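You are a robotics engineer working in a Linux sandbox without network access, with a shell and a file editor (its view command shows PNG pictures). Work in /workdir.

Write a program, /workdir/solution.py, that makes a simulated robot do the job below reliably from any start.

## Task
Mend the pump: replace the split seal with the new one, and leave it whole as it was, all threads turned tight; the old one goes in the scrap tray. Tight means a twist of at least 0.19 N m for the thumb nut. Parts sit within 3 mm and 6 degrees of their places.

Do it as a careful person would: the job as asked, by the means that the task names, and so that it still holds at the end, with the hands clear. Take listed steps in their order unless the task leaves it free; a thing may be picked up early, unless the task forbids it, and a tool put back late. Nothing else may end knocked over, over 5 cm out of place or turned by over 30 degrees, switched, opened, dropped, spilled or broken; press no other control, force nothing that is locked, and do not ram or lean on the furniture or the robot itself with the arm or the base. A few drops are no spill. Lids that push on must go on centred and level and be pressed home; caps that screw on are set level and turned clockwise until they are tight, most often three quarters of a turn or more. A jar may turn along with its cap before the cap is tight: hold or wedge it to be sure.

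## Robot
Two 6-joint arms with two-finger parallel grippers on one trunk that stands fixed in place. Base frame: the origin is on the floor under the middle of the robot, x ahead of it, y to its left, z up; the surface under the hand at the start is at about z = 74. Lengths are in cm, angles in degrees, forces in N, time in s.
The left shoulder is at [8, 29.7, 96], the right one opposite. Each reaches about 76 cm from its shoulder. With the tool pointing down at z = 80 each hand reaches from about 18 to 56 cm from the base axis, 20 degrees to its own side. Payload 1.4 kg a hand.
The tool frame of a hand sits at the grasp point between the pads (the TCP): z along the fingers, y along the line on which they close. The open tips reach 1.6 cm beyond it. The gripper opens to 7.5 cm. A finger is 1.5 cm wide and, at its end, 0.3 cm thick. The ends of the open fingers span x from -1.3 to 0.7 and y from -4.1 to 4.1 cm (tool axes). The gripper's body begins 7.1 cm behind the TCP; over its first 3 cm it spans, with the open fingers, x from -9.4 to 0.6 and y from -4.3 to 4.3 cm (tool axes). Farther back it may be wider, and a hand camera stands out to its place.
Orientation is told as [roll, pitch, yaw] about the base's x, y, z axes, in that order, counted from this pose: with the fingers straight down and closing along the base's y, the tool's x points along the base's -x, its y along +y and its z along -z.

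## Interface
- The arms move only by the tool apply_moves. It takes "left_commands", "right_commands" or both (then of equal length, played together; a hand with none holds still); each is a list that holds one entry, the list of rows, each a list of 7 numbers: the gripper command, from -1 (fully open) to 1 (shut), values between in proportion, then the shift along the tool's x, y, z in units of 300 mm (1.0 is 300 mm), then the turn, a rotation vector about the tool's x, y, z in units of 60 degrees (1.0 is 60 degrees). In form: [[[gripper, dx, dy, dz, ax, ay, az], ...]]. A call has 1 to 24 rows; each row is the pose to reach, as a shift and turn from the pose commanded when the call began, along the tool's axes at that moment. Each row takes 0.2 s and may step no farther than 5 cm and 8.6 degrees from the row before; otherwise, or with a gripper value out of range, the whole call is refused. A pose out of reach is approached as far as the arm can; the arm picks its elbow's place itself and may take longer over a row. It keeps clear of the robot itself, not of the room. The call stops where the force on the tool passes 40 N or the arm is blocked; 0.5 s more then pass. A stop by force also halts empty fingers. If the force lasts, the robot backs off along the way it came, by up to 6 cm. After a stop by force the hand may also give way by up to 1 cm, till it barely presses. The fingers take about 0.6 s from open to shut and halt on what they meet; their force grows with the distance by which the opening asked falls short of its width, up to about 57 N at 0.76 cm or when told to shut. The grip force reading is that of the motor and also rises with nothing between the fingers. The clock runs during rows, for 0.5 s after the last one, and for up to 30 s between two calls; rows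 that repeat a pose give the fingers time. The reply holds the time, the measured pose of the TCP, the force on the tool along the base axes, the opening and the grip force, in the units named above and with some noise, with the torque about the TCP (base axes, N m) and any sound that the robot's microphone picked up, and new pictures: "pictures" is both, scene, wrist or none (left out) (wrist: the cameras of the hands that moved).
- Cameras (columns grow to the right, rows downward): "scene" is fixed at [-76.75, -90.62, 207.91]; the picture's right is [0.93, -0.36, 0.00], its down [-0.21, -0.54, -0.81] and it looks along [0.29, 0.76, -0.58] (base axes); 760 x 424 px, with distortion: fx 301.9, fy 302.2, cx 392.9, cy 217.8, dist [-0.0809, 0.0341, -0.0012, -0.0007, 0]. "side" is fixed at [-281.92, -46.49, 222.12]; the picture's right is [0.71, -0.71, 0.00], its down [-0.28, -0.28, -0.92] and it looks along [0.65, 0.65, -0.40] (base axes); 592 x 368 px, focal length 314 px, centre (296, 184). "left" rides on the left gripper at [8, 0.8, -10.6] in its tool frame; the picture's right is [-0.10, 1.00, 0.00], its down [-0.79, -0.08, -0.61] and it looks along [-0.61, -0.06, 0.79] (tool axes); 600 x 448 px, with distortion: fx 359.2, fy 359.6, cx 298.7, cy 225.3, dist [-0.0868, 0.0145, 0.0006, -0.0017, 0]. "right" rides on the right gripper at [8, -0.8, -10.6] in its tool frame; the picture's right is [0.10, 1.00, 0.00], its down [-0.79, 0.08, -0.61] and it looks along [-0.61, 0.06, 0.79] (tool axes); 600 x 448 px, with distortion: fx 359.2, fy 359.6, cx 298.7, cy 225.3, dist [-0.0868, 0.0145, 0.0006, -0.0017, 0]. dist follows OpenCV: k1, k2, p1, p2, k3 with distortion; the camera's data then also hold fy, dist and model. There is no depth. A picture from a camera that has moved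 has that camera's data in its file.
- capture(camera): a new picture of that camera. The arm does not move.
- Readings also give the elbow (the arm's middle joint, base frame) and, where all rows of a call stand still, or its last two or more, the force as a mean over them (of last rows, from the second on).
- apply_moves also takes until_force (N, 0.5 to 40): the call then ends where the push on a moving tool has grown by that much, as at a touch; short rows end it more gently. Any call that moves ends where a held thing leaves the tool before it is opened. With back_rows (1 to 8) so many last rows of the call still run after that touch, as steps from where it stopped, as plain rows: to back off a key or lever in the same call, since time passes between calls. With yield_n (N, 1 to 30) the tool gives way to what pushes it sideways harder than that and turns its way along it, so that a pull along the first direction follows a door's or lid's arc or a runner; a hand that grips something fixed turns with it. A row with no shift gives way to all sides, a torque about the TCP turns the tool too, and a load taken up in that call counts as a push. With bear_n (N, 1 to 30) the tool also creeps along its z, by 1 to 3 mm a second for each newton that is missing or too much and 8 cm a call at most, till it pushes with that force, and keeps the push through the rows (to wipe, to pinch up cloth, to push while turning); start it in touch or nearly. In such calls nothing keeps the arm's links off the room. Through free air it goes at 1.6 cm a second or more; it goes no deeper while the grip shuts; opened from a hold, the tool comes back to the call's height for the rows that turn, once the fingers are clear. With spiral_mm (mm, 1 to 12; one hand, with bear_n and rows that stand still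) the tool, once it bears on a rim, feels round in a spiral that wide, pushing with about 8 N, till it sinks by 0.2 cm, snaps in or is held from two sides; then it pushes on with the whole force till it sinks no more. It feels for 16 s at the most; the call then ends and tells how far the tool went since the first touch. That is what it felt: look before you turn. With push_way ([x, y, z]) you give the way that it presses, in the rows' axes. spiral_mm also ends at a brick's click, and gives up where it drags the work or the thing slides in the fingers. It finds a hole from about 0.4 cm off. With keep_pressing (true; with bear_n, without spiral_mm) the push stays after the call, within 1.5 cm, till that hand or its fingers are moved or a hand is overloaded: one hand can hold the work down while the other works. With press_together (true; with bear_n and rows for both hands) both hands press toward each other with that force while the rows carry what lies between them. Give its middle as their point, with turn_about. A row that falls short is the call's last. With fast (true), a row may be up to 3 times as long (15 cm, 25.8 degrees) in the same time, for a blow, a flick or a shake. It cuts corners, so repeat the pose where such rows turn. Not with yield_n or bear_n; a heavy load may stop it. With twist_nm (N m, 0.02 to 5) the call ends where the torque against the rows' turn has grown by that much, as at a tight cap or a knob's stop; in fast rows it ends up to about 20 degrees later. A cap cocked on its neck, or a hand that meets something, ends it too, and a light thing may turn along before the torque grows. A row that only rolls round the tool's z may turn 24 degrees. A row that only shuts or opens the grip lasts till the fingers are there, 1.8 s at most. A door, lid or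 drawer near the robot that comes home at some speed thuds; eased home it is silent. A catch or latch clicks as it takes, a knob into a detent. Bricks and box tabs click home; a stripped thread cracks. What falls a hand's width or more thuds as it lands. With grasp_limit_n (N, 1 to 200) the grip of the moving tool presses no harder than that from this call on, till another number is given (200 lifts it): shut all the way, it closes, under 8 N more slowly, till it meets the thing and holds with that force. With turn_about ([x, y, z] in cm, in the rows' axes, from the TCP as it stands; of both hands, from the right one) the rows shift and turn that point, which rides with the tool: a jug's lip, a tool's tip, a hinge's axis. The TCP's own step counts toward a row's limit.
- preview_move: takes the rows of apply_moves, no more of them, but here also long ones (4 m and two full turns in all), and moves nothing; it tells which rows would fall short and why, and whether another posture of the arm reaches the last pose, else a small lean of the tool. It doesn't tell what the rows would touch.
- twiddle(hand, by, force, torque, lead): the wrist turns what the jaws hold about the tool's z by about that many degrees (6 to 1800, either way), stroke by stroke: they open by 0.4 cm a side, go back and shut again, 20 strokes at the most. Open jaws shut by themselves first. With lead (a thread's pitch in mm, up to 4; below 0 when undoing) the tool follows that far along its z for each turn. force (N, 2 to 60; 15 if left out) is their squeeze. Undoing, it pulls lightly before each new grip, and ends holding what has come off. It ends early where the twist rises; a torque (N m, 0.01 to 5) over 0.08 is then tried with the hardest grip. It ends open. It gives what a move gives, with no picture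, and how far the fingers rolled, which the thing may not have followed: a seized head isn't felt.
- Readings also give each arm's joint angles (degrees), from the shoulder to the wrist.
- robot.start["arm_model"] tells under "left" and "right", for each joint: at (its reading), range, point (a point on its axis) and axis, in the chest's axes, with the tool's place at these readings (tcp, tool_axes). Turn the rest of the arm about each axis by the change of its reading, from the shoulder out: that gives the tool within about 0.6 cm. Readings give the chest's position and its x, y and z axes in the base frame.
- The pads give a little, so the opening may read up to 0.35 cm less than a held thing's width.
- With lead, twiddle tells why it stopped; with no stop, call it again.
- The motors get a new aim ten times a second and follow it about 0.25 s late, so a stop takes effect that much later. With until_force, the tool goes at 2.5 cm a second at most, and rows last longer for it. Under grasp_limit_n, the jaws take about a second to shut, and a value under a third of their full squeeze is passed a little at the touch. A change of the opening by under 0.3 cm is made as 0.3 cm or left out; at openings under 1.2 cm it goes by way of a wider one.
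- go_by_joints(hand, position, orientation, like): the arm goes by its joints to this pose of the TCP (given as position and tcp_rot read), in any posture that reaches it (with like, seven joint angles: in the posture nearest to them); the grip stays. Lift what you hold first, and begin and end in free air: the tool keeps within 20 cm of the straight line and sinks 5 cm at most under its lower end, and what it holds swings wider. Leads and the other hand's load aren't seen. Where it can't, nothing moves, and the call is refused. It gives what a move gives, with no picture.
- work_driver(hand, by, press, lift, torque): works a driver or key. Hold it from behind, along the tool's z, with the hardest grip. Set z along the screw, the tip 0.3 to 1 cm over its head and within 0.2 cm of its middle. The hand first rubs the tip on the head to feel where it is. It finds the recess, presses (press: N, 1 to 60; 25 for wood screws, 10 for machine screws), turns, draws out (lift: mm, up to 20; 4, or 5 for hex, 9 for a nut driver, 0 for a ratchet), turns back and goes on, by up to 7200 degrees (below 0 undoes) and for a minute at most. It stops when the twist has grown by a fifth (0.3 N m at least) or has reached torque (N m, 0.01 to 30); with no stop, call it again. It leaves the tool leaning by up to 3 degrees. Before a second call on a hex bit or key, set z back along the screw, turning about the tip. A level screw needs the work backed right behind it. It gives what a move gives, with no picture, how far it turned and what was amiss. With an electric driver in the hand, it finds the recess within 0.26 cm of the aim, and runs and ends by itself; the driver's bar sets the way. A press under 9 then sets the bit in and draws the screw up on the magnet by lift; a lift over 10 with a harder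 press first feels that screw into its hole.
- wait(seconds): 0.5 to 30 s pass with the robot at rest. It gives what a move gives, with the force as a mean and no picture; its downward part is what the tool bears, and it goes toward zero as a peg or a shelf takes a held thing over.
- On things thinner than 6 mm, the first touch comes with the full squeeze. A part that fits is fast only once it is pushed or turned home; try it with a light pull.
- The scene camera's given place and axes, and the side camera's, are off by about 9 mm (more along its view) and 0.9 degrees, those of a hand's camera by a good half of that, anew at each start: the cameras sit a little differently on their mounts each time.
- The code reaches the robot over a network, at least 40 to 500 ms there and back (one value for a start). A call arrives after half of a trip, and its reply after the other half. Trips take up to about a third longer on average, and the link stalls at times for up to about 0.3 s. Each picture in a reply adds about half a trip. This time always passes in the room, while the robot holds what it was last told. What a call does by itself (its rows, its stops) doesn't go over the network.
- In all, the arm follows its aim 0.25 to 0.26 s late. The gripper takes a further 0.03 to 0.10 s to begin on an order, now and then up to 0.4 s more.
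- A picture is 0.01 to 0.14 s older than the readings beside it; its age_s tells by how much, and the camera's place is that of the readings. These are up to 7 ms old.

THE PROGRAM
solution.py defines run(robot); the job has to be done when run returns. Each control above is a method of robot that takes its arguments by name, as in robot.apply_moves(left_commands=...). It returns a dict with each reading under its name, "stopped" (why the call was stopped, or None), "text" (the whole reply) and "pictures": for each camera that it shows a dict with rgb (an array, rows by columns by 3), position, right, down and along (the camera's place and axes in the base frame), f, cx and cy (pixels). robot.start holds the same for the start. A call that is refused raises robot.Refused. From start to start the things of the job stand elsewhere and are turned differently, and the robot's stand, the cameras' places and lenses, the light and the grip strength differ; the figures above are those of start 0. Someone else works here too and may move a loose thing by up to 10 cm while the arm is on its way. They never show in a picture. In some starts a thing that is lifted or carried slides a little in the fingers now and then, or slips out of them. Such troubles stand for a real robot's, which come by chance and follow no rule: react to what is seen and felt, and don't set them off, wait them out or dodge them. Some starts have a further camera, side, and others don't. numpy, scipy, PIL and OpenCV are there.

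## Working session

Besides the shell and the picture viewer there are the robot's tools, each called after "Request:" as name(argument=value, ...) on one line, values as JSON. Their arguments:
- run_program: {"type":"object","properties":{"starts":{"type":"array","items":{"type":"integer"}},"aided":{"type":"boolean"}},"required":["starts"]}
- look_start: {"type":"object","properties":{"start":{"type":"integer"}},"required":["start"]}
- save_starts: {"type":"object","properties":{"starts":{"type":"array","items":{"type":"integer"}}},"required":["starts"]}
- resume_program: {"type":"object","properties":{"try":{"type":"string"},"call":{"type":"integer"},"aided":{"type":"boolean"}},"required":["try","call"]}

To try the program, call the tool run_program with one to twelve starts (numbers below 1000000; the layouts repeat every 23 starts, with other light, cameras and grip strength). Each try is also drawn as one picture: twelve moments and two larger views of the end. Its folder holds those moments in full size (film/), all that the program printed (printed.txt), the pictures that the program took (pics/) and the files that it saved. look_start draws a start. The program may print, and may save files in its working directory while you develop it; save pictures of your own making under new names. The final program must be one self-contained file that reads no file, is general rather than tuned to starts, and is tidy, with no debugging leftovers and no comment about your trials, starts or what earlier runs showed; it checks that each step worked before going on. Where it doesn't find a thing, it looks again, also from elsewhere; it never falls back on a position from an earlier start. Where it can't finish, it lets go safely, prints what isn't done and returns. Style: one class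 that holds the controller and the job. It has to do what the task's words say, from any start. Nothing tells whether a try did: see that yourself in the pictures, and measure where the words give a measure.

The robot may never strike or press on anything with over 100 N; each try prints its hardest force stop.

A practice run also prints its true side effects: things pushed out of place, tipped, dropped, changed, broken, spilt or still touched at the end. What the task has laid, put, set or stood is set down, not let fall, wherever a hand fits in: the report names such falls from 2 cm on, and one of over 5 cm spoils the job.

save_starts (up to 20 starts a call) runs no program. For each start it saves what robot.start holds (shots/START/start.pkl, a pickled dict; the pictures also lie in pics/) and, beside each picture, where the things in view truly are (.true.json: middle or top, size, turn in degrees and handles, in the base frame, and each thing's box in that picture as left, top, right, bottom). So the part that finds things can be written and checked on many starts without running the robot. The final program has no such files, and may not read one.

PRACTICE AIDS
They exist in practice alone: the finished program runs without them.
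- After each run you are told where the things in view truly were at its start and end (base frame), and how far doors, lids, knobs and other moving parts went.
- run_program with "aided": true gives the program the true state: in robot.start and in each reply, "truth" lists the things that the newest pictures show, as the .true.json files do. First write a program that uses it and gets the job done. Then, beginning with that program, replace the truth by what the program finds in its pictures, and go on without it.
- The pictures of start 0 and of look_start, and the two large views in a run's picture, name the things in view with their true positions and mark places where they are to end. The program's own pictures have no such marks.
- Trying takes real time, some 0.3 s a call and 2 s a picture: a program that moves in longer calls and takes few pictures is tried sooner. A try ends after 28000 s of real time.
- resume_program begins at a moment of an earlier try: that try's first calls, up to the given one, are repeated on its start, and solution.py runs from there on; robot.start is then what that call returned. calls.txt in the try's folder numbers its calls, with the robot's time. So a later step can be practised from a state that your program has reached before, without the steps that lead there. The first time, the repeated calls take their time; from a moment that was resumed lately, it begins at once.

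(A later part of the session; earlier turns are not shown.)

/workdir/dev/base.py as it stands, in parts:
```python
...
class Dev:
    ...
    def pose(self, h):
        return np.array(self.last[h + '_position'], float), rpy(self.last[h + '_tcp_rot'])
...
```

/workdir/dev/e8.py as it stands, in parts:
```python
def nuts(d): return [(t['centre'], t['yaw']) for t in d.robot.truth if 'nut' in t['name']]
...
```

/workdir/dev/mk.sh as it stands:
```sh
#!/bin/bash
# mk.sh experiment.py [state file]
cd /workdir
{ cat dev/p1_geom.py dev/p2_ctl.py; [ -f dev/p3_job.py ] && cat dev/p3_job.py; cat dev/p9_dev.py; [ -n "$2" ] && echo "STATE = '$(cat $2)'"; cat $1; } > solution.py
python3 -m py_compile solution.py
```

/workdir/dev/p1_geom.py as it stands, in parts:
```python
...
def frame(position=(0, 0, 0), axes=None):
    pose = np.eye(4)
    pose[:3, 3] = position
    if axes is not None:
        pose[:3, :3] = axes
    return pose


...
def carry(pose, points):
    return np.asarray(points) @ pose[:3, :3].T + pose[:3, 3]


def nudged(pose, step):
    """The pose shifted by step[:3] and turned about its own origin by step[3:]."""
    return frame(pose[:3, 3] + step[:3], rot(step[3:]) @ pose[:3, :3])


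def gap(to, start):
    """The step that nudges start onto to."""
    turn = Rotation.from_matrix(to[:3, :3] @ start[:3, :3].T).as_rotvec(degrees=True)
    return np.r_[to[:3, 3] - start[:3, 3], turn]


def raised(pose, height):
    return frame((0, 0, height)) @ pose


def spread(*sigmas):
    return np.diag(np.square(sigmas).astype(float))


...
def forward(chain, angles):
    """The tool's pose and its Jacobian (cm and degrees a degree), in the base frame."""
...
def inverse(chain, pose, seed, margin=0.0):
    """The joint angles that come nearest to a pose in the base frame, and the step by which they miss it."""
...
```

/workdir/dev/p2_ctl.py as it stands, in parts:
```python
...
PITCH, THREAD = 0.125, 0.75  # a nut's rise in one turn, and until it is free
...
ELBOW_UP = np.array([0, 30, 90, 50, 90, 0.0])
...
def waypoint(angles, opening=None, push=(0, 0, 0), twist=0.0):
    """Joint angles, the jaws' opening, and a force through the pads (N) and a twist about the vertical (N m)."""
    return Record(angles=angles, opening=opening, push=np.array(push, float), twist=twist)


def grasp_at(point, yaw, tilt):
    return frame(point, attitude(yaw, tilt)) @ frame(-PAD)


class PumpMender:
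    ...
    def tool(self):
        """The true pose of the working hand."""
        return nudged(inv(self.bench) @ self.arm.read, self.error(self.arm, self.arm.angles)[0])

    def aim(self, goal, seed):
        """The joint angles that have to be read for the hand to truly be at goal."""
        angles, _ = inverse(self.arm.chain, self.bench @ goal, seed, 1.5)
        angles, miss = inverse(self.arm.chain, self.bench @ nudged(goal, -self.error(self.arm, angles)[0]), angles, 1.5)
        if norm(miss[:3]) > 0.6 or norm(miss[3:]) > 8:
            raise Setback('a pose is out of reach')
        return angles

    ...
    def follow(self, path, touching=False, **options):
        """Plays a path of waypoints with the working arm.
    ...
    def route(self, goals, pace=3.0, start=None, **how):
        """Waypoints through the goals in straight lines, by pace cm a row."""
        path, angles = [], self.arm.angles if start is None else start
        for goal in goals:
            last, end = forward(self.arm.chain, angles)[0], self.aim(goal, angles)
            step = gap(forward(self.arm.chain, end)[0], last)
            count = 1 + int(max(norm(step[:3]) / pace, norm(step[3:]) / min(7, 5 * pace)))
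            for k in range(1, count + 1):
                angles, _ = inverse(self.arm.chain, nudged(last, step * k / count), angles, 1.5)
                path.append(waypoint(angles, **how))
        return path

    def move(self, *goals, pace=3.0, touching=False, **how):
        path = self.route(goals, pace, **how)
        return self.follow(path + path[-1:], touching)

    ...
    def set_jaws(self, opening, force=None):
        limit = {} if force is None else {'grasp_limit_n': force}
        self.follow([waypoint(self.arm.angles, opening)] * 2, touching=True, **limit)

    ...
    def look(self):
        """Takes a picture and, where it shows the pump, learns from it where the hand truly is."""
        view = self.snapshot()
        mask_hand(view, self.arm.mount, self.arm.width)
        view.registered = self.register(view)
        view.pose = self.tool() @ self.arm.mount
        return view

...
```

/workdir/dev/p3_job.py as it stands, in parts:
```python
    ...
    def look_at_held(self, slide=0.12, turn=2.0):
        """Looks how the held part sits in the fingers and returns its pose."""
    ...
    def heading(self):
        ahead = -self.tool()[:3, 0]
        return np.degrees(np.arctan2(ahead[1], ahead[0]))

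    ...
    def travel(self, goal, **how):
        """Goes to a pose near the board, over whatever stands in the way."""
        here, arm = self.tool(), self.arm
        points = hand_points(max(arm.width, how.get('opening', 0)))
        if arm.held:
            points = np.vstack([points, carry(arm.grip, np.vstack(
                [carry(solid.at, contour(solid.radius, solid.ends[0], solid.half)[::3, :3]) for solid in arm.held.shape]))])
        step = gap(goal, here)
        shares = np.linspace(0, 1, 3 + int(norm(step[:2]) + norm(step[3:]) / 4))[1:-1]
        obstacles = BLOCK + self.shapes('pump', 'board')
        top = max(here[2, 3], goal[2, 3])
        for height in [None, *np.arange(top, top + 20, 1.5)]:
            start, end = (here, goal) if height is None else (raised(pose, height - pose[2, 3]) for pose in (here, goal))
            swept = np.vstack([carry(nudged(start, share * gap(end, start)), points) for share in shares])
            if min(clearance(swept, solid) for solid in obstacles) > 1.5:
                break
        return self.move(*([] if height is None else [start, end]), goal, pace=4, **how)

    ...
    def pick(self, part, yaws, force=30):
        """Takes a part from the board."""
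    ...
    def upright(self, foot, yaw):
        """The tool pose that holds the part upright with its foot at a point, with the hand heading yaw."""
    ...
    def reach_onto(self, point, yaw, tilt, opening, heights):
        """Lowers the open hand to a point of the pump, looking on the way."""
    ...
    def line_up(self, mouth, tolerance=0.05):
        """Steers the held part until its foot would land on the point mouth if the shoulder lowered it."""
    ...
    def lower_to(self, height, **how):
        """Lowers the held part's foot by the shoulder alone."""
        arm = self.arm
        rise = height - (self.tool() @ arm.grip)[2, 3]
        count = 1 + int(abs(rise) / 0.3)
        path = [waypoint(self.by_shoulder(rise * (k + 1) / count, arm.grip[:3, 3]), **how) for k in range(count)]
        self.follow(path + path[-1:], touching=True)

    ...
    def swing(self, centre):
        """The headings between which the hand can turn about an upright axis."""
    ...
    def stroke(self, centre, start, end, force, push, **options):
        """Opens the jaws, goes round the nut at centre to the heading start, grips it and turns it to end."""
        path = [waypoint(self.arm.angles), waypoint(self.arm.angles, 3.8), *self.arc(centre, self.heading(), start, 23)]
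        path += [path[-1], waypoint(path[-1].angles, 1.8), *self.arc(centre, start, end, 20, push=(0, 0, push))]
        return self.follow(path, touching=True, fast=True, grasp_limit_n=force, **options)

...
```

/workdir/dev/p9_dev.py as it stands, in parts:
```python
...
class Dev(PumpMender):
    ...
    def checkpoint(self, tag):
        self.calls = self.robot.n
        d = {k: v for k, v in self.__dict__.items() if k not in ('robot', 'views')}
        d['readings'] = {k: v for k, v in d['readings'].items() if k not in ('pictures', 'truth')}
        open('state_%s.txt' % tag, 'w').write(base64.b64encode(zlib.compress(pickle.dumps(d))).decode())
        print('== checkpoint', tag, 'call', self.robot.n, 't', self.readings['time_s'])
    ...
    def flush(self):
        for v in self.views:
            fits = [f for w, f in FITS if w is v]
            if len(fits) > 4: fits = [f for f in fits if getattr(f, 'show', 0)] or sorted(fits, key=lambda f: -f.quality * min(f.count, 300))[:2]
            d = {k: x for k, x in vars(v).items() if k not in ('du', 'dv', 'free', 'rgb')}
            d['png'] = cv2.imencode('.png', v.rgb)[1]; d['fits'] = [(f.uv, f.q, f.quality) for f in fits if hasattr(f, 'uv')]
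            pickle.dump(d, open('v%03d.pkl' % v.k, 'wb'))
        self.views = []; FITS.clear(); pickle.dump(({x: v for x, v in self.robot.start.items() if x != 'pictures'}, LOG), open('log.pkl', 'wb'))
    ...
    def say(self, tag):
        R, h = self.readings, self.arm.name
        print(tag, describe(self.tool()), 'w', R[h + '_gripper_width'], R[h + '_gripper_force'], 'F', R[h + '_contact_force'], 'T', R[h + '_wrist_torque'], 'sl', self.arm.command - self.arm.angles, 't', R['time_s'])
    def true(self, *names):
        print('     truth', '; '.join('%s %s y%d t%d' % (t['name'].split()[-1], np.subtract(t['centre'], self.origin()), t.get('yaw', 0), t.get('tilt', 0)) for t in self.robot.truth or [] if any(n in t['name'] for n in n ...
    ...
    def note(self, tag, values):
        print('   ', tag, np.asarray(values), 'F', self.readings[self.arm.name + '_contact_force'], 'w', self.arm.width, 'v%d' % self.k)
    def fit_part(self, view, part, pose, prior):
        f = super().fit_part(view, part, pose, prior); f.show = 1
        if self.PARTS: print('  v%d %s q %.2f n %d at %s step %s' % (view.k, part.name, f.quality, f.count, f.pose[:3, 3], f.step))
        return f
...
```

```bash
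cd /workdir; head -32 runs/026_start0/printed.txt | cut -c1-220
```

```text
stroke 1 True [ 0.07 -4.06 15.15] yaw -119.8 tilt 20.0 roll -0.7 w 2.49 12.2 F [-10.0, 2.3, -0.1] T [0.02, -0.12, 0.07] sl [-0.22  1.46  0.11 -0.04 -0.36 -0.37] t 463.6
       [ 0.06 -4.5  13.22]
     truth nut [ 0.  -4.5 14. ] y-97 t0; block [0. 0. 7.] y-90 t0
stroke 2 True [ 0.22 -4.4  15.08] yaw -119.8 tilt 20.4 roll -0.4 w 2.46 10.0 F [-8.2, 1.7, -0.2] T [-0.05, -0.15, 0.09] sl [-0.34  1.46  0.08  0.23  0.06 -0.6 ] t 473.2
       [ 0.06 -4.49 13.16]
     truth nut [ 0.  -4.5 14. ] y82 t0; block [0. 0. 7.] y-90 t0
stroke 3 True [ 0.24 -4.42 15.08] yaw -119.7 tilt 20.4 roll -0.5 w 2.46 9.0 F [-9.8, 2.1, 0.5] T [0.01, -0.16, 0.04] sl [-0.32  1.36  0.39 -0.02  0.09 -0.61] t 480.7
       [ 0.07 -4.48 13.11]
     truth nut [ 0.  -4.5 13.9] y-98 t0; block [0. 0. 7.] y-90 t0
stroke 4 True [ 0.22 -4.4  14.99] yaw -119.7 tilt 20.6 roll -0.4 w 2.46 8.6 F [-9.1, 1.7, 0.2] T [0.01, -0.1, 0.11] sl [-0.21  1.59 -0.09  0.3   0.33 -0.48] t 489.3
       [ 0.08 -4.47 13.04]
     truth nut [ 0.  -4.5 13.8] y82 t0; block [0. 0. 7.] y-90 t0
stroke 5 True [ 0.25 -4.4  14.94] yaw -119.8 tilt 20.3 roll -0.1 w 2.46 9.4 F [-1.9, 0.1, -0.1] T [0.0, -0.01, 0.05] sl [-0.32  2.04 -0.83  0.99 -0.01 -0.63] t 497.8
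       [ 0.08 -4.48 12.97]
     truth nut [ 0.  -4.5 13.8] y-98 t0; block [0. 0. 7.] y-90 t0
stroke 6 True [ 0.18 -4.39 14.95] yaw -119.7 tilt 20.6 roll -0.7 w 2.46 8.8 F [-10.0, 2.4, -0.1] T [-0.04, -0.13, 0.08] sl [-0.28  1.16  0.87 -0.55  0.19 -0.38] t 506.4
       [ 0.07 -4.48 12.9 ]
     truth nut [ 0.  -4.5 13.7] y82 t0; block [0. 0. 7.] y-90 t0
stroke 7 True [ 0.23 -4.4  14.93] yaw -119.7 tilt 20.5 roll -0.6 w 2.46 9.1 F [-8.7, 2.9, 0.7] T [-0.06, -0.14, 0.1] sl [-0.28  1.33  0.67 -0.31  0.13 -0.46] t 514.5
       [ 0.05 -4.49 12.83]
     truth nut [ 0.  -4.5 13.6] y-98 t0; block [0. 0. 7.] y-90 t0
stroke 8 True [ 0.32 -4.43 14.79] yaw -119.9 tilt 20.5 roll -0.4 w 2.49 9.0 F [-1.6, -0.2, 0.8] T [0.03, -0.04, 0.09] sl [-0.26  1.36  0.47 -0.02  0.16 -0.3 ] t 522.9
       [ 0.07 -4.49 12.79]
     truth nut [ 0.  -4.5 13.6] y82 t0; block [0. 0. 7.] y-90 t0
== checkpoint nutlow call 339 t 522.9
stroke 9 True [ 0.25 -4.44 14.67] yaw -119.7 tilt 20.5 roll -0.5 w 2.46 9.5 F [-4.8, 0.5, 0.1] T [-0.04, -0.01, 0.08] sl [-0.3   1.45  0.18  0.18  0.16 -0.46] t 531.8
       [ 0.06 -4.5  12.71]
     truth nut [ 0.  -4.5 13.5] y-98 t0; block [0. 0. 7.] y-90 t0
stroke 10 True [ 0.3  -4.48 14.7 ] yaw -119.6 tilt 20.5 roll -0.4 w 2.46 8.1 F [1.1, -0.8, 3.4] T [-0.03, 0.08, 0.08] sl [-0.32  1.37  0.54  0.05  0.18 -0.62] t 540.8
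       [ 0.07 -4.51 12.67]
     truth nut [ 0.  -4.5 13.5] y83 t0; block [0. 0. 7.] y-90 t0
stroke 11 True [ 0.16 -4.38 14.64] yaw -119.8 tilt 20.4 roll -0.4 w 2.46 9.1 F [-8.7, 1.8, 0.4] T [-0.07, -0.12, 0.08] sl [-0.33  1.88 -0.37  0.49  0.08 -0.46] t 549.7
```

```bash
cd /workdir; cat > dev/e24.py <<'E'
def run(robot):
    d = Dev(robot); d.VERBOSE = False; d.PARTS = False; arm = d.arm; nut = d.nuts[1]
    try:
        def height(nut, guess):
            nut.place = None
            fit = d.fit_part(d.look(), nut, frame((0, nut.seat[1, 3], guess)), spread(0.1, 0.1, 0.25, 1.5, 1.5, 1))
            print('      ', fit.pose[:3, 3], fit.quality); d.true('nut', 'yoke')
            return fit.pose[2, 3]
        def run_down(nut, z):
            centre = carry(nut.seat, (0, 0, nut.pad)); low, high = d.swing(centre)
            while z > 12.63:
                turn = min(high - low, (z - 12.6) / PITCH * 360)
                d.stroke(centre + (0, 0, z - 12.6 - .05), high, high - turn, 12, -2)
                z = height(nut, z - turn / 360 * PITCH)
            d.set_jaws(3.8); nut.place, nut.pose = 'pump', nut.seat
            d.move(raised(d.tool(), 3))
        run_down(nut, 12.79)
        nut = d.nuts[0]
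        d.pick(nut, [0], 25); d.say('picked'); d.true('nut')
        d.move(raised(d.tool(), 3), pace=1.5); print(gap(d.look_at_held(.2, 2), np.eye(4))); d.true('nut')
        centre = carry(nut.seat, (0, 0, nut.pad)); low, high = d.swing(centre); print(low, high)
        mouth = np.array([0, centre[1], 14.])
        d.travel(d.upright(mouth + (0, 0, 2.5), 0)); print(gap(d.look_at_held(), np.eye(4))); d.true('nut', 'block')
        d.move(d.upright(mouth + (0, 0, .8), 0), pace=1)
        d.line_up(mouth, .08); d.true('nut')
        for z in (13.5, 13.0):
            d.lower_to(z); p = d.look_at_held(.1, 3); d.note('down', np.r_[gap(p, np.eye(4))]); d.true('nut')
        path = []; angles = arm.angles
        for yaw in np.linspace(0, low, 10)[1:]:
            angles = d.aim(d.upright((0, 4.5, 13.5), yaw), angles); path.append(waypoint(angles, push=(0, 0, -2)))
        d.follow(path, touching=True, fast=True)
        p = d.look_at_held(.1, 3); d.note('turned', np.r_[gap(p, np.eye(4))]); d.true('nut')
        arm.held = None
        if p[2, 3] < 13.7:
            run_down(nut, 13.3)
        d.checkpoint('bothdown')
    finally:
        d.flush()
E
dev/mk.sh dev/e24.py runs/026_start0/state_nutlow.txt
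```

```text
(no output)
```

Request:
resume_program(try="026_start0", call=339, aided=true)

```text
start 0: the program ran to its end; ended at 634 s after 53 calls; force stops 0; side effects: none; picture: runs/027_start0/film.png
truly, at the start (base frame, cm): new seal middle [52.9, 2.8, 75.3], turned 132.0 degrees; pump cylinder middle [49.0, 16.0, 82.2], turned -90.0 degrees; pump piston middle [49.0, 16.0, 85.0], turned -90.0 degrees; stroke spacer middle [49.0, 16.0, 82.2], turned -90.0 degrees; guide bush middle [49.0, 16.0, 86.0], turned -90.0 degrees; pump yoke middle [49.0, 16.0, 86.9], turned -90.0 degrees; thumb nut middle [49.0, 20.5, 88.2], turned -90.0 degrees; split seal middle [49.0, 16.0, 78.5], turned -90.0 degrees; scrap tray top [58.0, -10.5, 75.2], turned -90.0 degrees; orange cloth middle [44.4, -32.3, 76.5], its own corners [[53.0, -29.8, 74.5], [51.2, -36.8, 74.5], [47.8, -36.5, 75.0], [38.3, -24.0, 74.5]], 26% lying open; cloth tray middle [46.0, -32.5, 75.2], turned -90.0 degrees; scrap tray middle [58.0, -10.5, 76.2], turned -90.0 degrees; valve block middle [49.0, 16.0, 81.8], turned -90.0 degrees; service board middle [49.0, 16.0, 74.4], turned -90.0 degrees
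truly, at the end (base frame, cm): new seal middle [48.7, 16.3, 78.5], turned 74.0 degrees; pump cylinder middle [48.7, 16.2, 82.2], turned -91.0 degrees; pump piston middle [48.6, 16.2, 85.0], turned -91.0 degrees; stroke spacer middle [48.6, 16.2, 82.2], turned -91.0 degrees; guide bush middle [48.7, 16.2, 86.0], turned -91.0 degrees; pump yoke middle [48.7, 16.1, 86.9], turned -90.0 degrees; thumb nut middle [48.7, 20.6, 88.2], turned -95.0 degrees; thumb nut middle [48.7, 11.6, 88.2], turned 44.0 degrees; split seal middle [39.0, 5.7, 75.3], turned -30.0 degrees; scrap tray top [58.0, -10.5, 75.2], turned -90.0 degrees; valve block middle [48.7, 16.1, 81.8], turned -90.0 degrees; service board middle [49.0, 16.0, 74.4], turned -90.0 degrees; orange cloth middle [44.4, -32.3, 76.5], its own corners [[53.0, -29.8, 74.5], [51.2, -36.8, 74.5], [47.8, -36.5, 75.0], [38.3, -24.0, 74.5]], 26% lying open; pump leaflet middle [76.4, 16.3, 87.3], turned -90.0 degrees; cloth tray middle [46.0, -32.5, 75.2], turned -90.0 degrees; scrap tray middle [58.0, -10.5, 76.2], turned -90.0 degrees
truly, parts that move: pink mailer front wall turns from 90 (shut) to 0 (open) degrees: 0 at the start, 0 to 0 on the way, 0 at the end
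8.6 26.4  3.5] y-141 t0
-120 80
[ 0.2   3.96 16.54 -0.11  0.57 -0.48]
     truth nut [ 0.3  4.  17.3] y-142 t0; nut [ 0.  -4.5 13.4] y44 t0; block [0. 0. 7.] y-90 t0
    line [ 0.29 -0.07  0.    0.45  0.6  -0.31] F [5.0, -0.7, 0.7] w 2.6 v148
    line [ 0.19 -0.04  0.    0.41  0.38 -0.36] F [0.3, -0.2, -0.7] w 2.6 v149
    line [ 0.16 -0.05  0.    0.4   0.42 -0.53] F [0.5, -1.3, -0.8] w 2.6 v150
    line [ 0.05 -0.03  0.    0.38  0.28 -0.54] F [1.1, -0.8, 0.5] w 2.6 v151
     truth nut [ 0.   4.5 15.2] y-141 t0; nut [ 0.  -4.5 13.4] y44 t0
    down [-0.05  4.55 13.6   1.45  1.31 -0.21] F [-2.8, 0.6, -1.2] w 2.6 v152
     truth nut [ 0.   4.6 14.4] y-141 t0; nut [ 0.  -4.5 13.4] y44 t0
    down [-0.01  4.55 13.34  1.64  1.16 -0.23] F [-3.5, 0.2, 1.2] w 2.58 v153
     truth nut [ 0.   4.5 14.1] y-143 t0; nut [ 0.  -4.5 13.4] y44 t0
    turned [   0.06    4.53   13.28    0.83    0.49 -119.37] F [-8.4, 1.2, -1.9] w 2.6 v154
     truth nut [ 0.   4.5 14.1] y97 t0; nut [ 0.  -4.5 13.4] y44 t0
       [ 0.06  4.51 13.22] 0.5418919732263223
     truth yoke [ 0.   0.  12.1] y-90 t0; nut [ 0.   4.5 14. ] y-98 t0; nut [ 0.  -4.5 13.4] y44 t0
       [ 0.06  4.52 13.15] 0.5953475883386552
     truth yoke [ 0.   0.  12.1] y-90 t0; nut [ 0.   4.5 14. ] y63 t0; nut [ 0.  -4.5 13.4] y44 t0
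       [ 0.08  4.56 13.11] 0.6003046268146693
     truth yoke [ 0.   0.  12.1] y-90 t0; nut [ 0.   4.5 13.9] y-140 t0; nut [ 0.  -4.5 13.4] y44 t0
       [ 0.09  4.55 13.04] 0.6419683012728167
     truth yoke [ 0.   0.  12.1] y-90 t0; nut [ 0.   4.5 13.8] y21 t0; nut [ 0.  -4.5 13.4] y44 t0
       [ 0.09  4.57 12.97] 0.6697960392054958
     truth yoke [ 0.   0.  12.1] y-90 t0; nut [ 0.   4.5 13.8] y179 t0; nut [ 0.  -4.5 13.4] y44 t0
       [ 0.09  4.55 12.91] 0.6942814219641168
     truth yoke [ 0.   0.  12.1] y-90 t0; nut [ 0.   4.5 13.7] y-19 t0; nut [ 0.  -4.5 13.4] y44 t0
       [ 0.08  4.55 12.83] 0.693822358748093
     truth yoke [ 0.   0.  12.1] y-90 t0; nut [ 0.   4.5 13.6] y138 t0; nut [ 0.  -4.5 13.4] y44 t0
       [ 0.08  4.55 12.75] 0.6818729020729374
     truth yoke [ 0.   0.  12.1] y-90 t0; nut [ 0.   4.5 13.5] y-53 t0; nut [ 0.  -4.5 13.4] y44 t0
       [ 0.06  4.52 12.7 ] 0.6262004289590325
     truth yoke [ 0.   0.  12.1] y-90 t0; nut [ 0.   4.5 13.5] y108 t0; nut [ 0.  -4.5 13.4] y44 t0
       [ 0.07  4.54 12.61] 0.6804366589138408
     truth yoke [ 0.   0.  12.1] y-90 t0; nut [ 0.   4.5 13.4] y-95 t0; nut [ 0.  -4.5 13.4] y44 t0
== checkpoint bothdown call 392 t 633.7
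```

```bash
cd /workdir; head -32 runs/027_start0/printed.txt | cut -c1-220
```

```text
       [ 0.04 -4.51 12.67] 0.662909244120663
     truth yoke [ 0.   0.  12.1] y-90 t0; nut [ 0.  -4.5 13.5] y-116 t0
       [ 0.04 -4.49 12.61] 0.6686592524928893
     truth yoke [ 0.   0.  12.1] y-90 t0; nut [ 0.  -4.5 13.4] y44 t0
    grip [ 2.6 20.9] F [-0.4, -1.2, 0.4] w 2.6 v145
picked [-9.21 26.45  1.65] yaw -0.1 tilt 19.9 roll -0.3 w 2.6 20.9 F [-0.4, -1.2, 0.4] T [0.03, 0.01, -0.02] sl [ 0.    0.01 -0.1   0.18  0.06  0.05] t 549.3
     truth nut [-8.7 26.4  0.8] y-141 t0
[-8.89 26.42  2.72 -0.13  0.89 -0.13]
     truth nut [-8.6 26.4  3.5] y-141 t0
-120 80
[ 0.2   3.96 16.54 -0.11  0.57 -0.48]
     truth nut [ 0.3  4.  17.3] y-142 t0; nut [ 0.  -4.5 13.4] y44 t0; block [0. 0. 7.] y-90 t0
    line [ 0.29 -0.07  0.    0.45  0.6  -0.31] F [5.0, -0.7, 0.7] w 2.6 v148
    line [ 0.19 -0.04  0.    0.41  0.38 -0.36] F [0.3, -0.2, -0.7] w 2.6 v149
    line [ 0.16 -0.05  0.    0.4   0.42 -0.53] F [0.5, -1.3, -0.8] w 2.6 v150
    line [ 0.05 -0.03  0.    0.38  0.28 -0.54] F [1.1, -0.8, 0.5] w 2.6 v151
     truth nut [ 0.   4.5 15.2] y-141 t0; nut [ 0.  -4.5 13.4] y44 t0
    down [-0.05  4.55 13.6   1.45  1.31 -0.21] F [-2.8, 0.6, -1.2] w 2.6 v152
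     truth nut [ 0.   4.6 14.4] y-141 t0; nut [ 0.  -4.5 13.4] y44 t0
    down [-0.01  4.55 13.34  1.64  1.16 -0.23] F [-3.5, 0.2, 1.2] w 2.58 v153
     truth nut [ 0.   4.5 14.1] y-143 t0; nut [ 0.  -4.5 13.4] y44 t0
    turned [   0.06    4.53   13.28    0.83    0.49 -119.37] F [-8.4, 1.2, -1.9] w 2.6 v154
     truth nut [ 0.   4.5 14.1] y97 t0; nut [ 0.  -4.5 13.4] y44 t0
       [ 0.06  4.51 13.22] 0.5418919732263223
     truth yoke [ 0.   0.  12.1] y-90 t0; nut [ 0.   4.5 14. ] y-98 t0; nut [ 0.  -4.5 13.4] y44 t0
       [ 0.06  4.52 13.15] 0.5953475883386552
     truth yoke [ 0.   0.  12.1] y-90 t0; nut [ 0.   4.5 14. ] y63 t0; nut [ 0.  -4.5 13.4] y44 t0
       [ 0.08  4.56 13.11] 0.6003046268146693
     truth yoke [ 0.   0.  12.1] y-90 t0; nut [ 0.   4.5 13.9] y-140 t0; nut [ 0.  -4.5 13.4] y44 t0
       [ 0.09  4.55 13.04] 0.6419683012728167
     truth yoke [ 0.   0.  12.1] y-90 t0; nut [ 0.   4.5 13.8] y21 t0; nut [ 0.  -4.5 13.4] y44 t0
       [ 0.09  4.57 12.97] 0.6697960392054958
```

```bash
cd /workdir; cat > dev/e25.py <<'E'
def run(robot):
    d = Dev(robot); d.VERBOSE = False; d.PARTS = False; arm = d.arm
    try:
        for nut in (d.nuts[1], d.nuts[0]):
            centre = carry(nut.seat, (0, 0, nut.pad)); low, high = d.swing(centre)
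            d.reach_onto(centre, high, 20, 3.8, (3, 0))
            for k in range(2):
                d.stroke(centre, high, high - 10, 40, -2)
                for yaw in np.arange(high - 20, low - 1, -10):
                    p = waypoint(d.aim(grasp_at(centre, yaw, 20), arm.angles), push=(0, 0, -2))
                    d.follow([p] * 4, touching=True); R = d.readings; d.look()
                    t = [(x['name'].split()[-1], x['yaw'], round(x['centre'][2], 1)) for x in d.robot.truth if x['name'] in ('thumb nut', 'valve block', 'pump yoke')]
                    print(yaw, '%.1f' % d.heading(), 'T', R['left_wrist_torque'], 'w', arm.width, R['left_gripper_force'], 'sl', (arm.command - arm.angles)[3:], t)
                    if R['left_wrist_torque'][2] > .5: break
                else: continue
                break
            d.follow([waypoint(arm.angles)] * 2, touching=True); d.set_jaws(3.8); d.move(raised(d.tool(), 3))
    finally:
        d.flush()
E
dev/mk.sh dev/e25.py runs/027_start0/state_bothdown.txt
```

```text
(no output)
```

Request:
resume_program(try="027_start0", call=392, aided=true)

```text
start 0: the program crashed; ended at 634 s after 0 calls; force stops 0; side effects: none; picture: runs/028_start0/film.png
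truly, at the start (base frame, cm): new seal middle [52.9, 2.8, 75.3], turned 132.0 degrees; pump cylinder middle [49.0, 16.0, 82.2], turned -90.0 degrees; pump piston middle [49.0, 16.0, 85.0], turned -90.0 degrees; stroke spacer middle [49.0, 16.0, 82.2], turned -90.0 degrees; guide bush middle [49.0, 16.0, 86.0], turned -90.0 degrees; pump yoke middle [49.0, 16.0, 86.9], turned -90.0 degrees; thumb nut middle [49.0, 20.5, 88.2], turned -90.0 degrees; split seal middle [49.0, 16.0, 78.5], turned -90.0 degrees; scrap tray top [58.0, -10.5, 75.2], turned -90.0 degrees; orange cloth middle [44.4, -32.3, 76.5], its own corners [[53.0, -29.8, 74.5], [51.2, -36.8, 74.5], [47.8, -36.5, 75.0], [38.3, -24.0, 74.5]], 26% lying open; cloth tray middle [46.0, -32.5, 75.2], turned -90.0 degrees; scrap tray middle [58.0, -10.5, 76.2], turned -90.0 degrees; valve block middle [49.0, 16.0, 81.8], turned -90.0 degrees; service board middle [49.0, 16.0, 74.4], turned -90.0 degrees
truly, at the end (base frame, cm): new seal middle [48.7, 16.3, 78.5], turned 74.0 degrees; pump cylinder middle [48.7, 16.2, 82.2], turned -91.0 degrees; pump piston middle [48.6, 16.2, 85.0], turned -91.0 degrees; guide bush middle [48.7, 16.2, 86.0], turned -91.0 degrees; pump yoke middle [48.7, 16.1, 86.9], turned -90.0 degrees; thumb nut middle [48.7, 11.6, 88.2], turned 44.0 degrees; split seal middle [39.0, 5.7, 75.3], turned -30.0 degrees; scrap tray top [58.0, -10.5, 75.2], turned -90.0 degrees; valve block middle [48.7, 16.1, 81.8], turned -90.0 degrees; service board middle [49.0, 16.0, 74.4], turned -90.0 degrees; orange cloth middle [44.4, -32.3, 76.5], its own corners [[53.0, -29.8, 74.5], [51.2, -36.8, 74.5], [47.8, -36.5, 75.0], [38.3, -24.0, 74.5]], 26% lying open; pump leaflet middle [76.4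, 16.3, 87.3], turned -90.0 degrees; cloth tray middle [46.0, -32.5, 75.2], turned -90.0 degrees; scrap tray middle [58.0, -10.5, 76.2], turned -90.0 degrees; pink mailer front wall middle [45.0, 23.7, 50.1], turned to 0.0 degrees (shut 90.0, open 0.0)
truly, parts that move: pink mailer front wall turns from 90 (shut) to 0 (open) degrees: 0 at the start, 0 to 0 on the way, 0 at the end
Traceback (most recent call last):
  File "solution.py", line 1128, in run
    d.reach_onto(centre, high, 20, 3.8, (3, 0))
    ~~~~~~~~~~~~^^^^^^^^^^^^^^^^^^^^^^^^^^^^^^^
  File "solution.py", line 877, in reach_onto
    self.travel(goal, opening=opening)
    ~~~~~~~~~~~^^^^^^^^^^^^^^^^^^^^^^^
  File "solution.py", line 789, in travel
    return self.move(*([] if height is None else [start, end]), goal, pace=4, **how)
           ~~~~~~~~~^^^^^^^^^^^^^^^^^^^^^^^^^^^^^^^^^^^^^^^^^^^^^^^^^^^^^^^^^^^^^^^^
  File "solution.py", line 613, in move
    path = self.route(goals, pace, **how)
  File "solution.py", line 604, in route
    last, end = forward(self.arm.chain, angles)[0], self.aim(goal, angles)
                                                    ~~~~~~~~^^^^^^^^^^^^^^
  File "solution.py", line 525, in aim
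    raise Setback('a pose is out of reach')
<run_path>.Setback: a pose is out of reach
```

```bash
cd /workdir; cat runs/028_start0/printed.txt | tr -d "'()" | cut -c1-200
```

```text
Traceback most recent call last:
  File "<frozen runpy>", line 203, in _run_module_as_main
  File "<frozen runpy>", line 88, in _run_code
    got = runpy.run_path"solution.py"["run"]Robot
  File "solution.py", line 1128, in run
    d.reach_ontocentre, high, 20, 3.8, 3, 0
    ~~~~~~~~~~~~^^^^^^^^^^^^^^^^^^^^^^^^^^^^^^^
  File "solution.py", line 877, in reach_onto
    self.travelgoal, opening=opening
    ~~~~~~~~~~~^^^^^^^^^^^^^^^^^^^^^^^
  File "solution.py", line 789, in travel
    return self.move*[] if height is None else [start, end], goal, pace=4, **how
           ~~~~~~~~~^^^^^^^^^^^^^^^^^^^^^^^^^^^^^^^^^^^^^^^^^^^^^^^^^^^^^^^^^^^^^^^^
  File "solution.py", line 613, in move
    path = self.routegoals, pace, **how
  File "solution.py", line 604, in route
    last, end = forwardself.arm.chain, angles[0], self.aimgoal, angles
                                                    ~~~~~~~~^^^^^^^^^^^^^^
  File "solution.py", line 525, in aim
    raise Setbacka pose is out of reach
<run_path>.Setback: a pose is out of reach
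```

```bash
cd /workdir; python3 - <<'E'
p='dev/p1_geom.py'; s=open(p).read()
s=s.replace('''def raised(pose, height):''','''def heading(pose):
    return np.degrees(np.arctan2(-pose[1, 0], -pose[0, 0]))


def between(start, end, share):
    """A tool pose on the way from start to end; the hand turns by the front, as its wrist requires."""
    turn = np.r_[end[:3, 3] - start[:3, 3], 0, 0, heading(end) - heading(start)]
    rest = gap(nudged(end, -turn), start)
    return nudged(nudged(start, share * rest), share * turn)


def raised(pose, height):''')
open(p,'w').write(s)
p='dev/p2_ctl.py'; s=open(p).read()
s=s.replace('''    def aim(self, goal, seed):
        """The joint angles that have to be read for the hand to truly be at goal."""
        angles, _ = inverse(self.arm.chain, self.bench @ goal, seed, 1.5)''','''    def aim(self, goal, seed=None):
        """The joint angles that have to be read for the hand to truly be at goal."""
        angles, _ = inverse(self.arm.chain, self.bench @ goal, ELBOW_UP, 1.5)''')
s=s.replace('''            step = gap(forward(self.arm.chain, end)[0], last)
            count = 1 + int(max(norm(step[:3]) / pace, norm(step[3:]) / min(7, 5 * pace)))
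            for k in range(1, count + 1):
                angles, _ = inverse(self.arm.chain, nudged(last, step * k / count), angles, 1.5)''','''            end = forward(self.arm.chain, end)[0]
            step = 2 * gap(between(last, end, 0.5), last)
            count = 1 + int(max(norm(step[:3]) / pace, norm(step[3:]) / min(7, 5 * pace)))
            for k in range(1, count + 1):
                angles, _ = inverse(self.arm.chain, between(last, end, k / count), angles, 1.5)''')
open(p,'w').write(s)
p='dev/p3_job.py'; s=open(p).read()
s=s.replace("carry(nudged(start, share * gap(end, start)), points)","carry(between(start, end, share), points)")
s=s.replace('''        ahead = -self.tool()[:3, 0]
        return np.degrees(np.arctan2(ahead[1], ahead[0]))''','''        return heading(self.tool())''')
open(p,'w').write(s)
E
dev/mk.sh dev/e25.py runs/027_start0/state_bothdown.txt
```

```text
(no output)
```

Request:
resume_program(try="027_start0", call=392, aided=true)

```text
start 0: the program ran to its end; ended at 721 s after 80 calls; force stops 0; side effects: none; picture: runs/029_start0/film.png
truly, at the start (base frame, cm): new seal middle [52.9, 2.8, 75.3], turned 132.0 degrees; pump cylinder middle [49.0, 16.0, 82.2], turned -90.0 degrees; pump piston middle [49.0, 16.0, 85.0], turned -90.0 degrees; stroke spacer middle [49.0, 16.0, 82.2], turned -90.0 degrees; guide bush middle [49.0, 16.0, 86.0], turned -90.0 degrees; pump yoke middle [49.0, 16.0, 86.9], turned -90.0 degrees; thumb nut middle [49.0, 20.5, 88.2], turned -90.0 degrees; split seal middle [49.0, 16.0, 78.5], turned -90.0 degrees; scrap tray top [58.0, -10.5, 75.2], turned -90.0 degrees; orange cloth middle [44.4, -32.3, 76.5], its own corners [[53.0, -29.8, 74.5], [51.2, -36.8,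 74.5], [47.8, -36.5, 75.0], [38.3, -24.0, 74.5]], 26% lying open; cloth tray middle [46.0, -32.5, 75.2], turned -90.0 degrees; scrap tray middle [58.0, -10.5, 76.2], turned -90.0 degrees; valve block middle [49.0, 16.0, 81.8], turned -90.0 degrees; service board middle [49.0, 16.0, 74.4], turned -90.0 degrees
truly, at the end (base frame, cm): new seal middle [48.7, 16.3, 78.5], turned 74.0 degrees; pump cylinder middle [48.7, 16.2, 82.2], turned -91.0 degrees; pump piston middle [48.7, 16.2, 85.0], turned -91.0 degrees; stroke spacer middle [48.7, 16.2, 82.2], turned -91.0 degrees; guide bush middle [48.7, 16.2, 86.0], turned -91.0 degrees; pump yoke middle [48.8, 16.2, 86.9], turned -91.0 degrees; thumb nut middle [48.7, 20.7, 88.2], turned -153.0 degrees; thumb nut middle [48.7, 11.7, 88.2], turned -179.0 degrees; split seal middle [39.0, 5.7, 75.3], turned -30.0 degrees; scrap tray top [58.0, -10.5, 75.2], turned -90.0 degrees; valve block middle [48.7, 16.2, 81.8], turned -90.0 degrees; service board middle [49.0, 16.0, 74.4], turned -90.0 degrees; pump leaflet middle [76.4, 16.3, 87.3], turned -90.0 degrees; orange cloth middle [44.4, -32.3, 76.5], its own corners [[53.0, -29.8, 74.5], [51.2, -36.8, 74.5], [47.8, -36.5, 75.0], [38.3, -24.0, 74.5]], 26% lying open; cloth tray middle [46.0, -32.5, 75.2], turned -90.0 degrees; scrap tray middle [58.0, -10.5, 76.2], turned -90.0 degrees
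truly, parts that move: pink mailer front wall turns from 90 (shut) to 0 (open) degrees: 0 at the start, 0 to 0 on the way, 0 at the end
[-0.02, -0.1, -0.04] w 2.49 33.2 sl [ 1.04 -0.37 -0.62] [('yoke', -90.0, 86.9), ('nut', -95.0, 88.2), ('nut', -119.0, 88.2), ('block', -90.0, 81.8)]
-100 -99.9 T [0.07, -0.04, 0.05] w 2.44 31.3 sl [ 1.41 -0.7  -0.95] [('yoke', -90.0, 86.9), ('nut', -95.0, 88.2), ('nut', -124.0, 88.2), ('block', -90.0, 81.8)]
-110 -109.9 T [0.1, -0.41, 0.03] w 2.44 31.5 sl [ 1.06 -0.54 -0.82] [('yoke', -90.0, 86.9), ('nut', -95.0, 88.2), ('nut', -134.0, 88.2), ('block', -90.0, 81.8)]
-120 -119.3 T [0.05, 0.19, 0.13] w 2.44 31.0 sl [ 1.57  0.8  -1.44] [('yoke', -90.0, 86.9), ('nut', -95.0, 88.2), ('nut', -143.0, 88.2), ('block', -90.0, 81.8)]
60 61.5 T [0.05, 0.2, 0.13] w 2.58 36.6 sl [ 0.32  0.59 -1.18] [('yoke', -90.0, 86.9), ('nut', -156.0, 88.2), ('block', -90.0, 81.8)]
50 50.3 T [0.05, -0.03, 0.02] w 2.44 33.1 sl [ 0.74 -1.21 -0.14] [('yoke', -90.0, 86.9), ('nut', -95.0, 88.2), ('nut', -156.0, 88.2), ('block', -90.0, 81.8)]
40 42.2 T [0.04, -0.08, 0.23] w 2.41 31.4 sl [-0.06 -1.22 -1.94] [('yoke', -90.0, 86.9), ('nut', -95.0, 88.2), ('nut', -162.0, 88.2), ('block', -90.0, 81.8)]
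30 32.5 T [0.13, 0.04, 0.32] w 2.44 32.6 sl [ 0.5  -1.08 -2.25] [('yoke', -90.0, 86.9), ('nut', -95.0, 88.2), ('nut', -170.0, 88.2), ('block', -90.0, 81.8)]
20 23.6 T [0.11, 0.22, 0.55] w 2.44 32.5 sl [ 0.34 -1.21 -3.16] [('yoke', -90.0, 86.9), ('nut', -95.0, 88.2), ('nut', -179.0, 88.2), ('block', -90.0, 81.8)]
60 61.1 T [0.06, -0.08, 0.1] w 2.44 32.6 sl [ 0.03 -1.24 -1.01] [('yoke', -90.0, 86.9), ('nut', -99.0, 88.2), ('nut', -179.0, 88.2), ('block', -90.0, 81.8)]
50 51.6 T [0.11, 0.06, 0.16] w 2.44 33.0 sl [ 0.15 -1.3  -1.33] [('yoke', -90.0, 86.9), ('nut', -108.0, 88.2), ('nut', -179.0, 88.2), ('block', -90.0, 81.8)]
40 41.8 T [0.13, -0.06, 0.25] w 2.44 33.0 sl [ 0.09 -1.34 -1.58] [('yoke', -90.0, 86.9), ('nut', -118.0, 88.2), ('nut', -179.0, 88.2), ('block', -90.0, 81.8)]
30 32.2 T [0.1, -0.05, 0.28] w 2.44 34.0 sl [ 0.67 -1.24 -1.85] [('yoke', -91.0, 86.9), ('nut', -127.0, 88.2), ('nut', -179.0, 88.2), ('block', -90.0, 81.8)]
20 22.4 T [-0.06, 0.05, 0.31] w 2.44 33.0 sl [ 0.48 -1.01 -2.12] [('yoke', -91.0, 86.9), ('nut', -136.0, 88.2), ('nut', -179.0, 88.2), ('block', -90.0, 81.8)]
10 12.8 T [0.05, 0.04, 0.39] w 2.44 32.6 sl [ 0.79 -1.13 -2.58] [('yoke', -91.0, 86.9), ('nut', -145.0, 88.2), ('nut', -179.0, 88.2), ('block', -90.0, 81.8)]
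0 3.5 T [0.11, 0.1, 0.52] w 2.44 33.2 sl [ 0.96 -1.37 -3.39] [('yoke', -91.0, 86.9), ('nut', -153.0, 88.2), ('nut', -179.0, 88.2), ('block', -90.0, 81.8)]
```

```bash
cd /workdir; cat runs/029_start0/printed.txt | tr -d "'()" | cut -c1-200
```

```text
60 60.2 T [0.12, 0.31, 0.07] w 2.55 37.9 sl [ 0.46  0.31 -0.2 ] [yoke, -90.0, 86.9, nut, -95.0, 88.2, nut, 25.0, 88.2, block, -90.0, 81.8]
50 50.5 T [0.11, 0.02, 0.0] w 2.55 37.3 sl [ 0.35 -0.8  -0.5 ] [yoke, -90.0, 86.9, nut, -95.0, 88.2, nut, 15.0, 88.2, block, -90.0, 81.8]
40 40.2 T [0.2, 0.2, 0.06] w 2.55 36.6 sl [ 0.42 -0.81 -0.35] [yoke, -90.0, 86.9, nut, -95.0, 88.2, nut, 6.0, 88.2, block, -90.0, 81.8]
30 30.1 T [0.22, 0.08, 0.05] w 2.55 36.6 sl [ 0.5  -0.69 -0.34] [yoke, -90.0, 86.9, nut, -95.0, 88.2, nut, -4.0, 88.2, block, -90.0, 81.8]
20 20.3 T [0.05, 0.0, 0.03] w 2.52 35.9 sl [ 0.23 -0.71 -0.59] [yoke, -90.0, 86.9, nut, -95.0, 88.2, nut, -13.0, 88.2, block, -90.0, 81.8]
10 10.0 T [0.23, 0.09, 0.02] w 2.52 35.3 sl [ 0.9  -0.74 -0.39] [yoke, -90.0, 86.9, nut, -95.0, 88.2, nut, -22.0, 88.2, block, -90.0, 81.8]
0 0.2 T [0.05, 0.03, 0.04] w 2.52 35.4 sl [ 0.91 -0.77 -0.65] [yoke, -90.0, 86.9, nut, -95.0, 88.2, nut, -32.0, 88.2, block, -90.0, 81.8]
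-10 -10.1 T [0.18, 0.02, 0.05] w 2.52 35.1 sl [ 0.91 -0.71 -0.52] [yoke, -90.0, 86.9, nut, -95.0, 88.2, nut, -42.0, 88.2, block, -90.0, 81.8]
-20 -19.8 T [0.14, 0.06, 0.06] w 2.52 35.3 sl [ 1.61 -0.73 -0.82] [yoke, -90.0, 86.9, nut, -95.0, 88.2, nut, -51.0, 88.2, block, -90.0, 81.8]
-30 -29.8 T [0.08, -0.12, 0.03] w 2.52 35.0 sl [ 1.52 -0.9  -0.78] [yoke, -90.0, 86.9, nut, -95.0, 88.2, nut, -61.0, 88.2, block, -90.0, 81.8]
-40 -40.1 T [0.15, -0.17, 0.06] w 2.52 34.8 sl [ 1.69 -0.78 -0.6 ] [yoke, -90.0, 86.9, nut, -95.0, 88.2, nut, -71.0, 88.2, block, -90.0, 81.8]
-50 -50.0 T [0.11, -0.12, 0.07] w 2.52 35.1 sl [ 1.29 -0.57 -0.53] [yoke, -90.0, 86.9, nut, -95.0, 88.2, nut, -81.0, 88.2, block, -90.0, 81.8]
-60 -60.2 T [0.12, -0.23, 0.06] w 2.52 34.6 sl [ 1.45 -0.53 -0.4 ] [yoke, -90.0, 86.9, nut, -95.0, 88.2, nut, -91.0, 88.2, block, -90.0, 81.8]
-70 -70.2 T [0.11, -0.19, 0.03] w 2.49 34.4 sl [ 1.43 -0.57 -0.48] [yoke, -90.0, 86.9, nut, -95.0, 88.2, nut, -100.0, 88.2, block, -90.0, 81.8]
-80 -80.1 T [0.06, -0.19, 0.02] w 2.49 33.6 sl [ 1.01 -0.49 -0.65] [yoke, -90.0, 86.9, nut, -110.0, 88.2, block, -90.0, 81.8]
-90 -90.1 T [-0.02, -0.1, -0.04] w 2.49 33.2 sl [ 1.04 -0.37 -0.62] [yoke, -90.0, 86.9, nut, -95.0, 88.2, nut, -119.0, 88.2, block, -90.0, 81.8]
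-100 -99.9 T [0.07, -0.04, 0.05] w 2.44 31.3 sl [ 1.41 -0.7  -0.95] [yoke, -90.0, 86.9, nut, -95.0, 88.2, nut, -124.0, 88.2, block, -90.0, 81.8]
-110 -109.9 T [0.1, -0.41, 0.03] w 2.44 31.5 sl [ 1.06 -0.54 -0.82] [yoke, -90.0, 86.9, nut, -95.0, 88.2, nut, -134.0, 88.2, block, -90.0, 81.8]
-120 -119.3 T [0.05, 0.19, 0.13] w 2.44 31.0 sl [ 1.57  0.8  -1.44] [yoke, -90.0, 86.9, nut, -95.0, 88.2, nut, -143.0, 88.2, block, -90.0, 81.8]
60 61.5 T [0.05, 0.2, 0.13] w 2.58 36.6 sl [ 0.32  0.59 -1.18] [yoke, -90.0, 86.9, nut, -156.0, 88.2, block, -90.0, 81.8]
50 50.3 T [0.05, -0.03, 0.02] w 2.44 33.1 sl [ 0.74 -1.21 -0.14] [yoke, -90.0, 86.9, nut, -95.0, 88.2, nut, -156.0, 88.2, block, -90.0, 81.8]
40 42.2 T [0.04, -0.08, 0.23] w 2.41 31.4 sl [-0.06 -1.22 -1.94] [yoke, -90.0, 86.9, nut, -95.0, 88.2, nut, -162.0, 88.2, block, -90.0, 81.8]
30 32.5 T [0.13, 0.04, 0.32] w 2.44 32.6 sl [ 0.5  -1.08 -2.25] [yoke, -90.0, 86.9, nut, -95.0, 88.2, nut, -170.0, 88.2, block, -90.0, 81.8]
20 23.6 T [0.11, 0.22, 0.55] w 2.44 32.5 sl [ 0.34 -1.21 -3.16] [yoke, -90.0, 86.9, nut, -95.0, 88.2, nut, -179.0, 88.2, block, -90.0, 81.8]
60 61.1 T [0.06, -0.08, 0.1] w 2.44 32.6 sl [ 0.03 -1.24 -1.01] [yoke, -90.0, 86.9, nut, -99.0, 88.2, nut, -179.0, 88.2, block, -90.0, 81.8]
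50 51.6 T [0.11, 0.06, 0.16] w 2.44 33.0 sl [ 0.15 -1.3  -1.33] [yoke, -90.0, 86.9, nut, -108.0, 88.2, nut, -179.0, 88.2, block, -90.0, 81.8]
40 41.8 T [0.13, -0.06, 0.25] w 2.44 33.0 sl [ 0.09 -1.34 -1.58] [yoke, -90.0, 86.9, nut, -118.0, 88.2, nut, -179.0, 88.2, block, -90.0, 81.8]
30 32.2 T [0.1, -0.05, 0.28] w 2.44 34.0 sl [ 0.67 -1.24 -1.85] [yoke, -91.0, 86.9, nut, -127.0, 88.2, nut, -179.0, 88.2, block, -90.0, 81.8]
20 22.4 T [-0.06, 0.05, 0.31] w 2.44 33.0 sl [ 0.48 -1.01 -2.12] [yoke, -91.0, 86.9, nut, -136.0, 88.2, nut, -179.0, 88.2, block, -90.0, 81.8]
10 12.8 T [0.05, 0.04, 0.39] w 2.44 32.6 sl [ 0.79 -1.13 -2.58] [yoke, -91.0, 86.9, nut, -145.0, 88.2, nut, -179.0, 88.2, block, -90.0, 81.8]
0 3.5 T [0.11, 0.1, 0.52] w 2.44 33.2 sl [ 0.96 -1.37 -3.39] [yoke, -91.0, 86.9, nut, -153.0, 88.2, nut, -179.0, 88.2, block, -90.0, 81.8]
```

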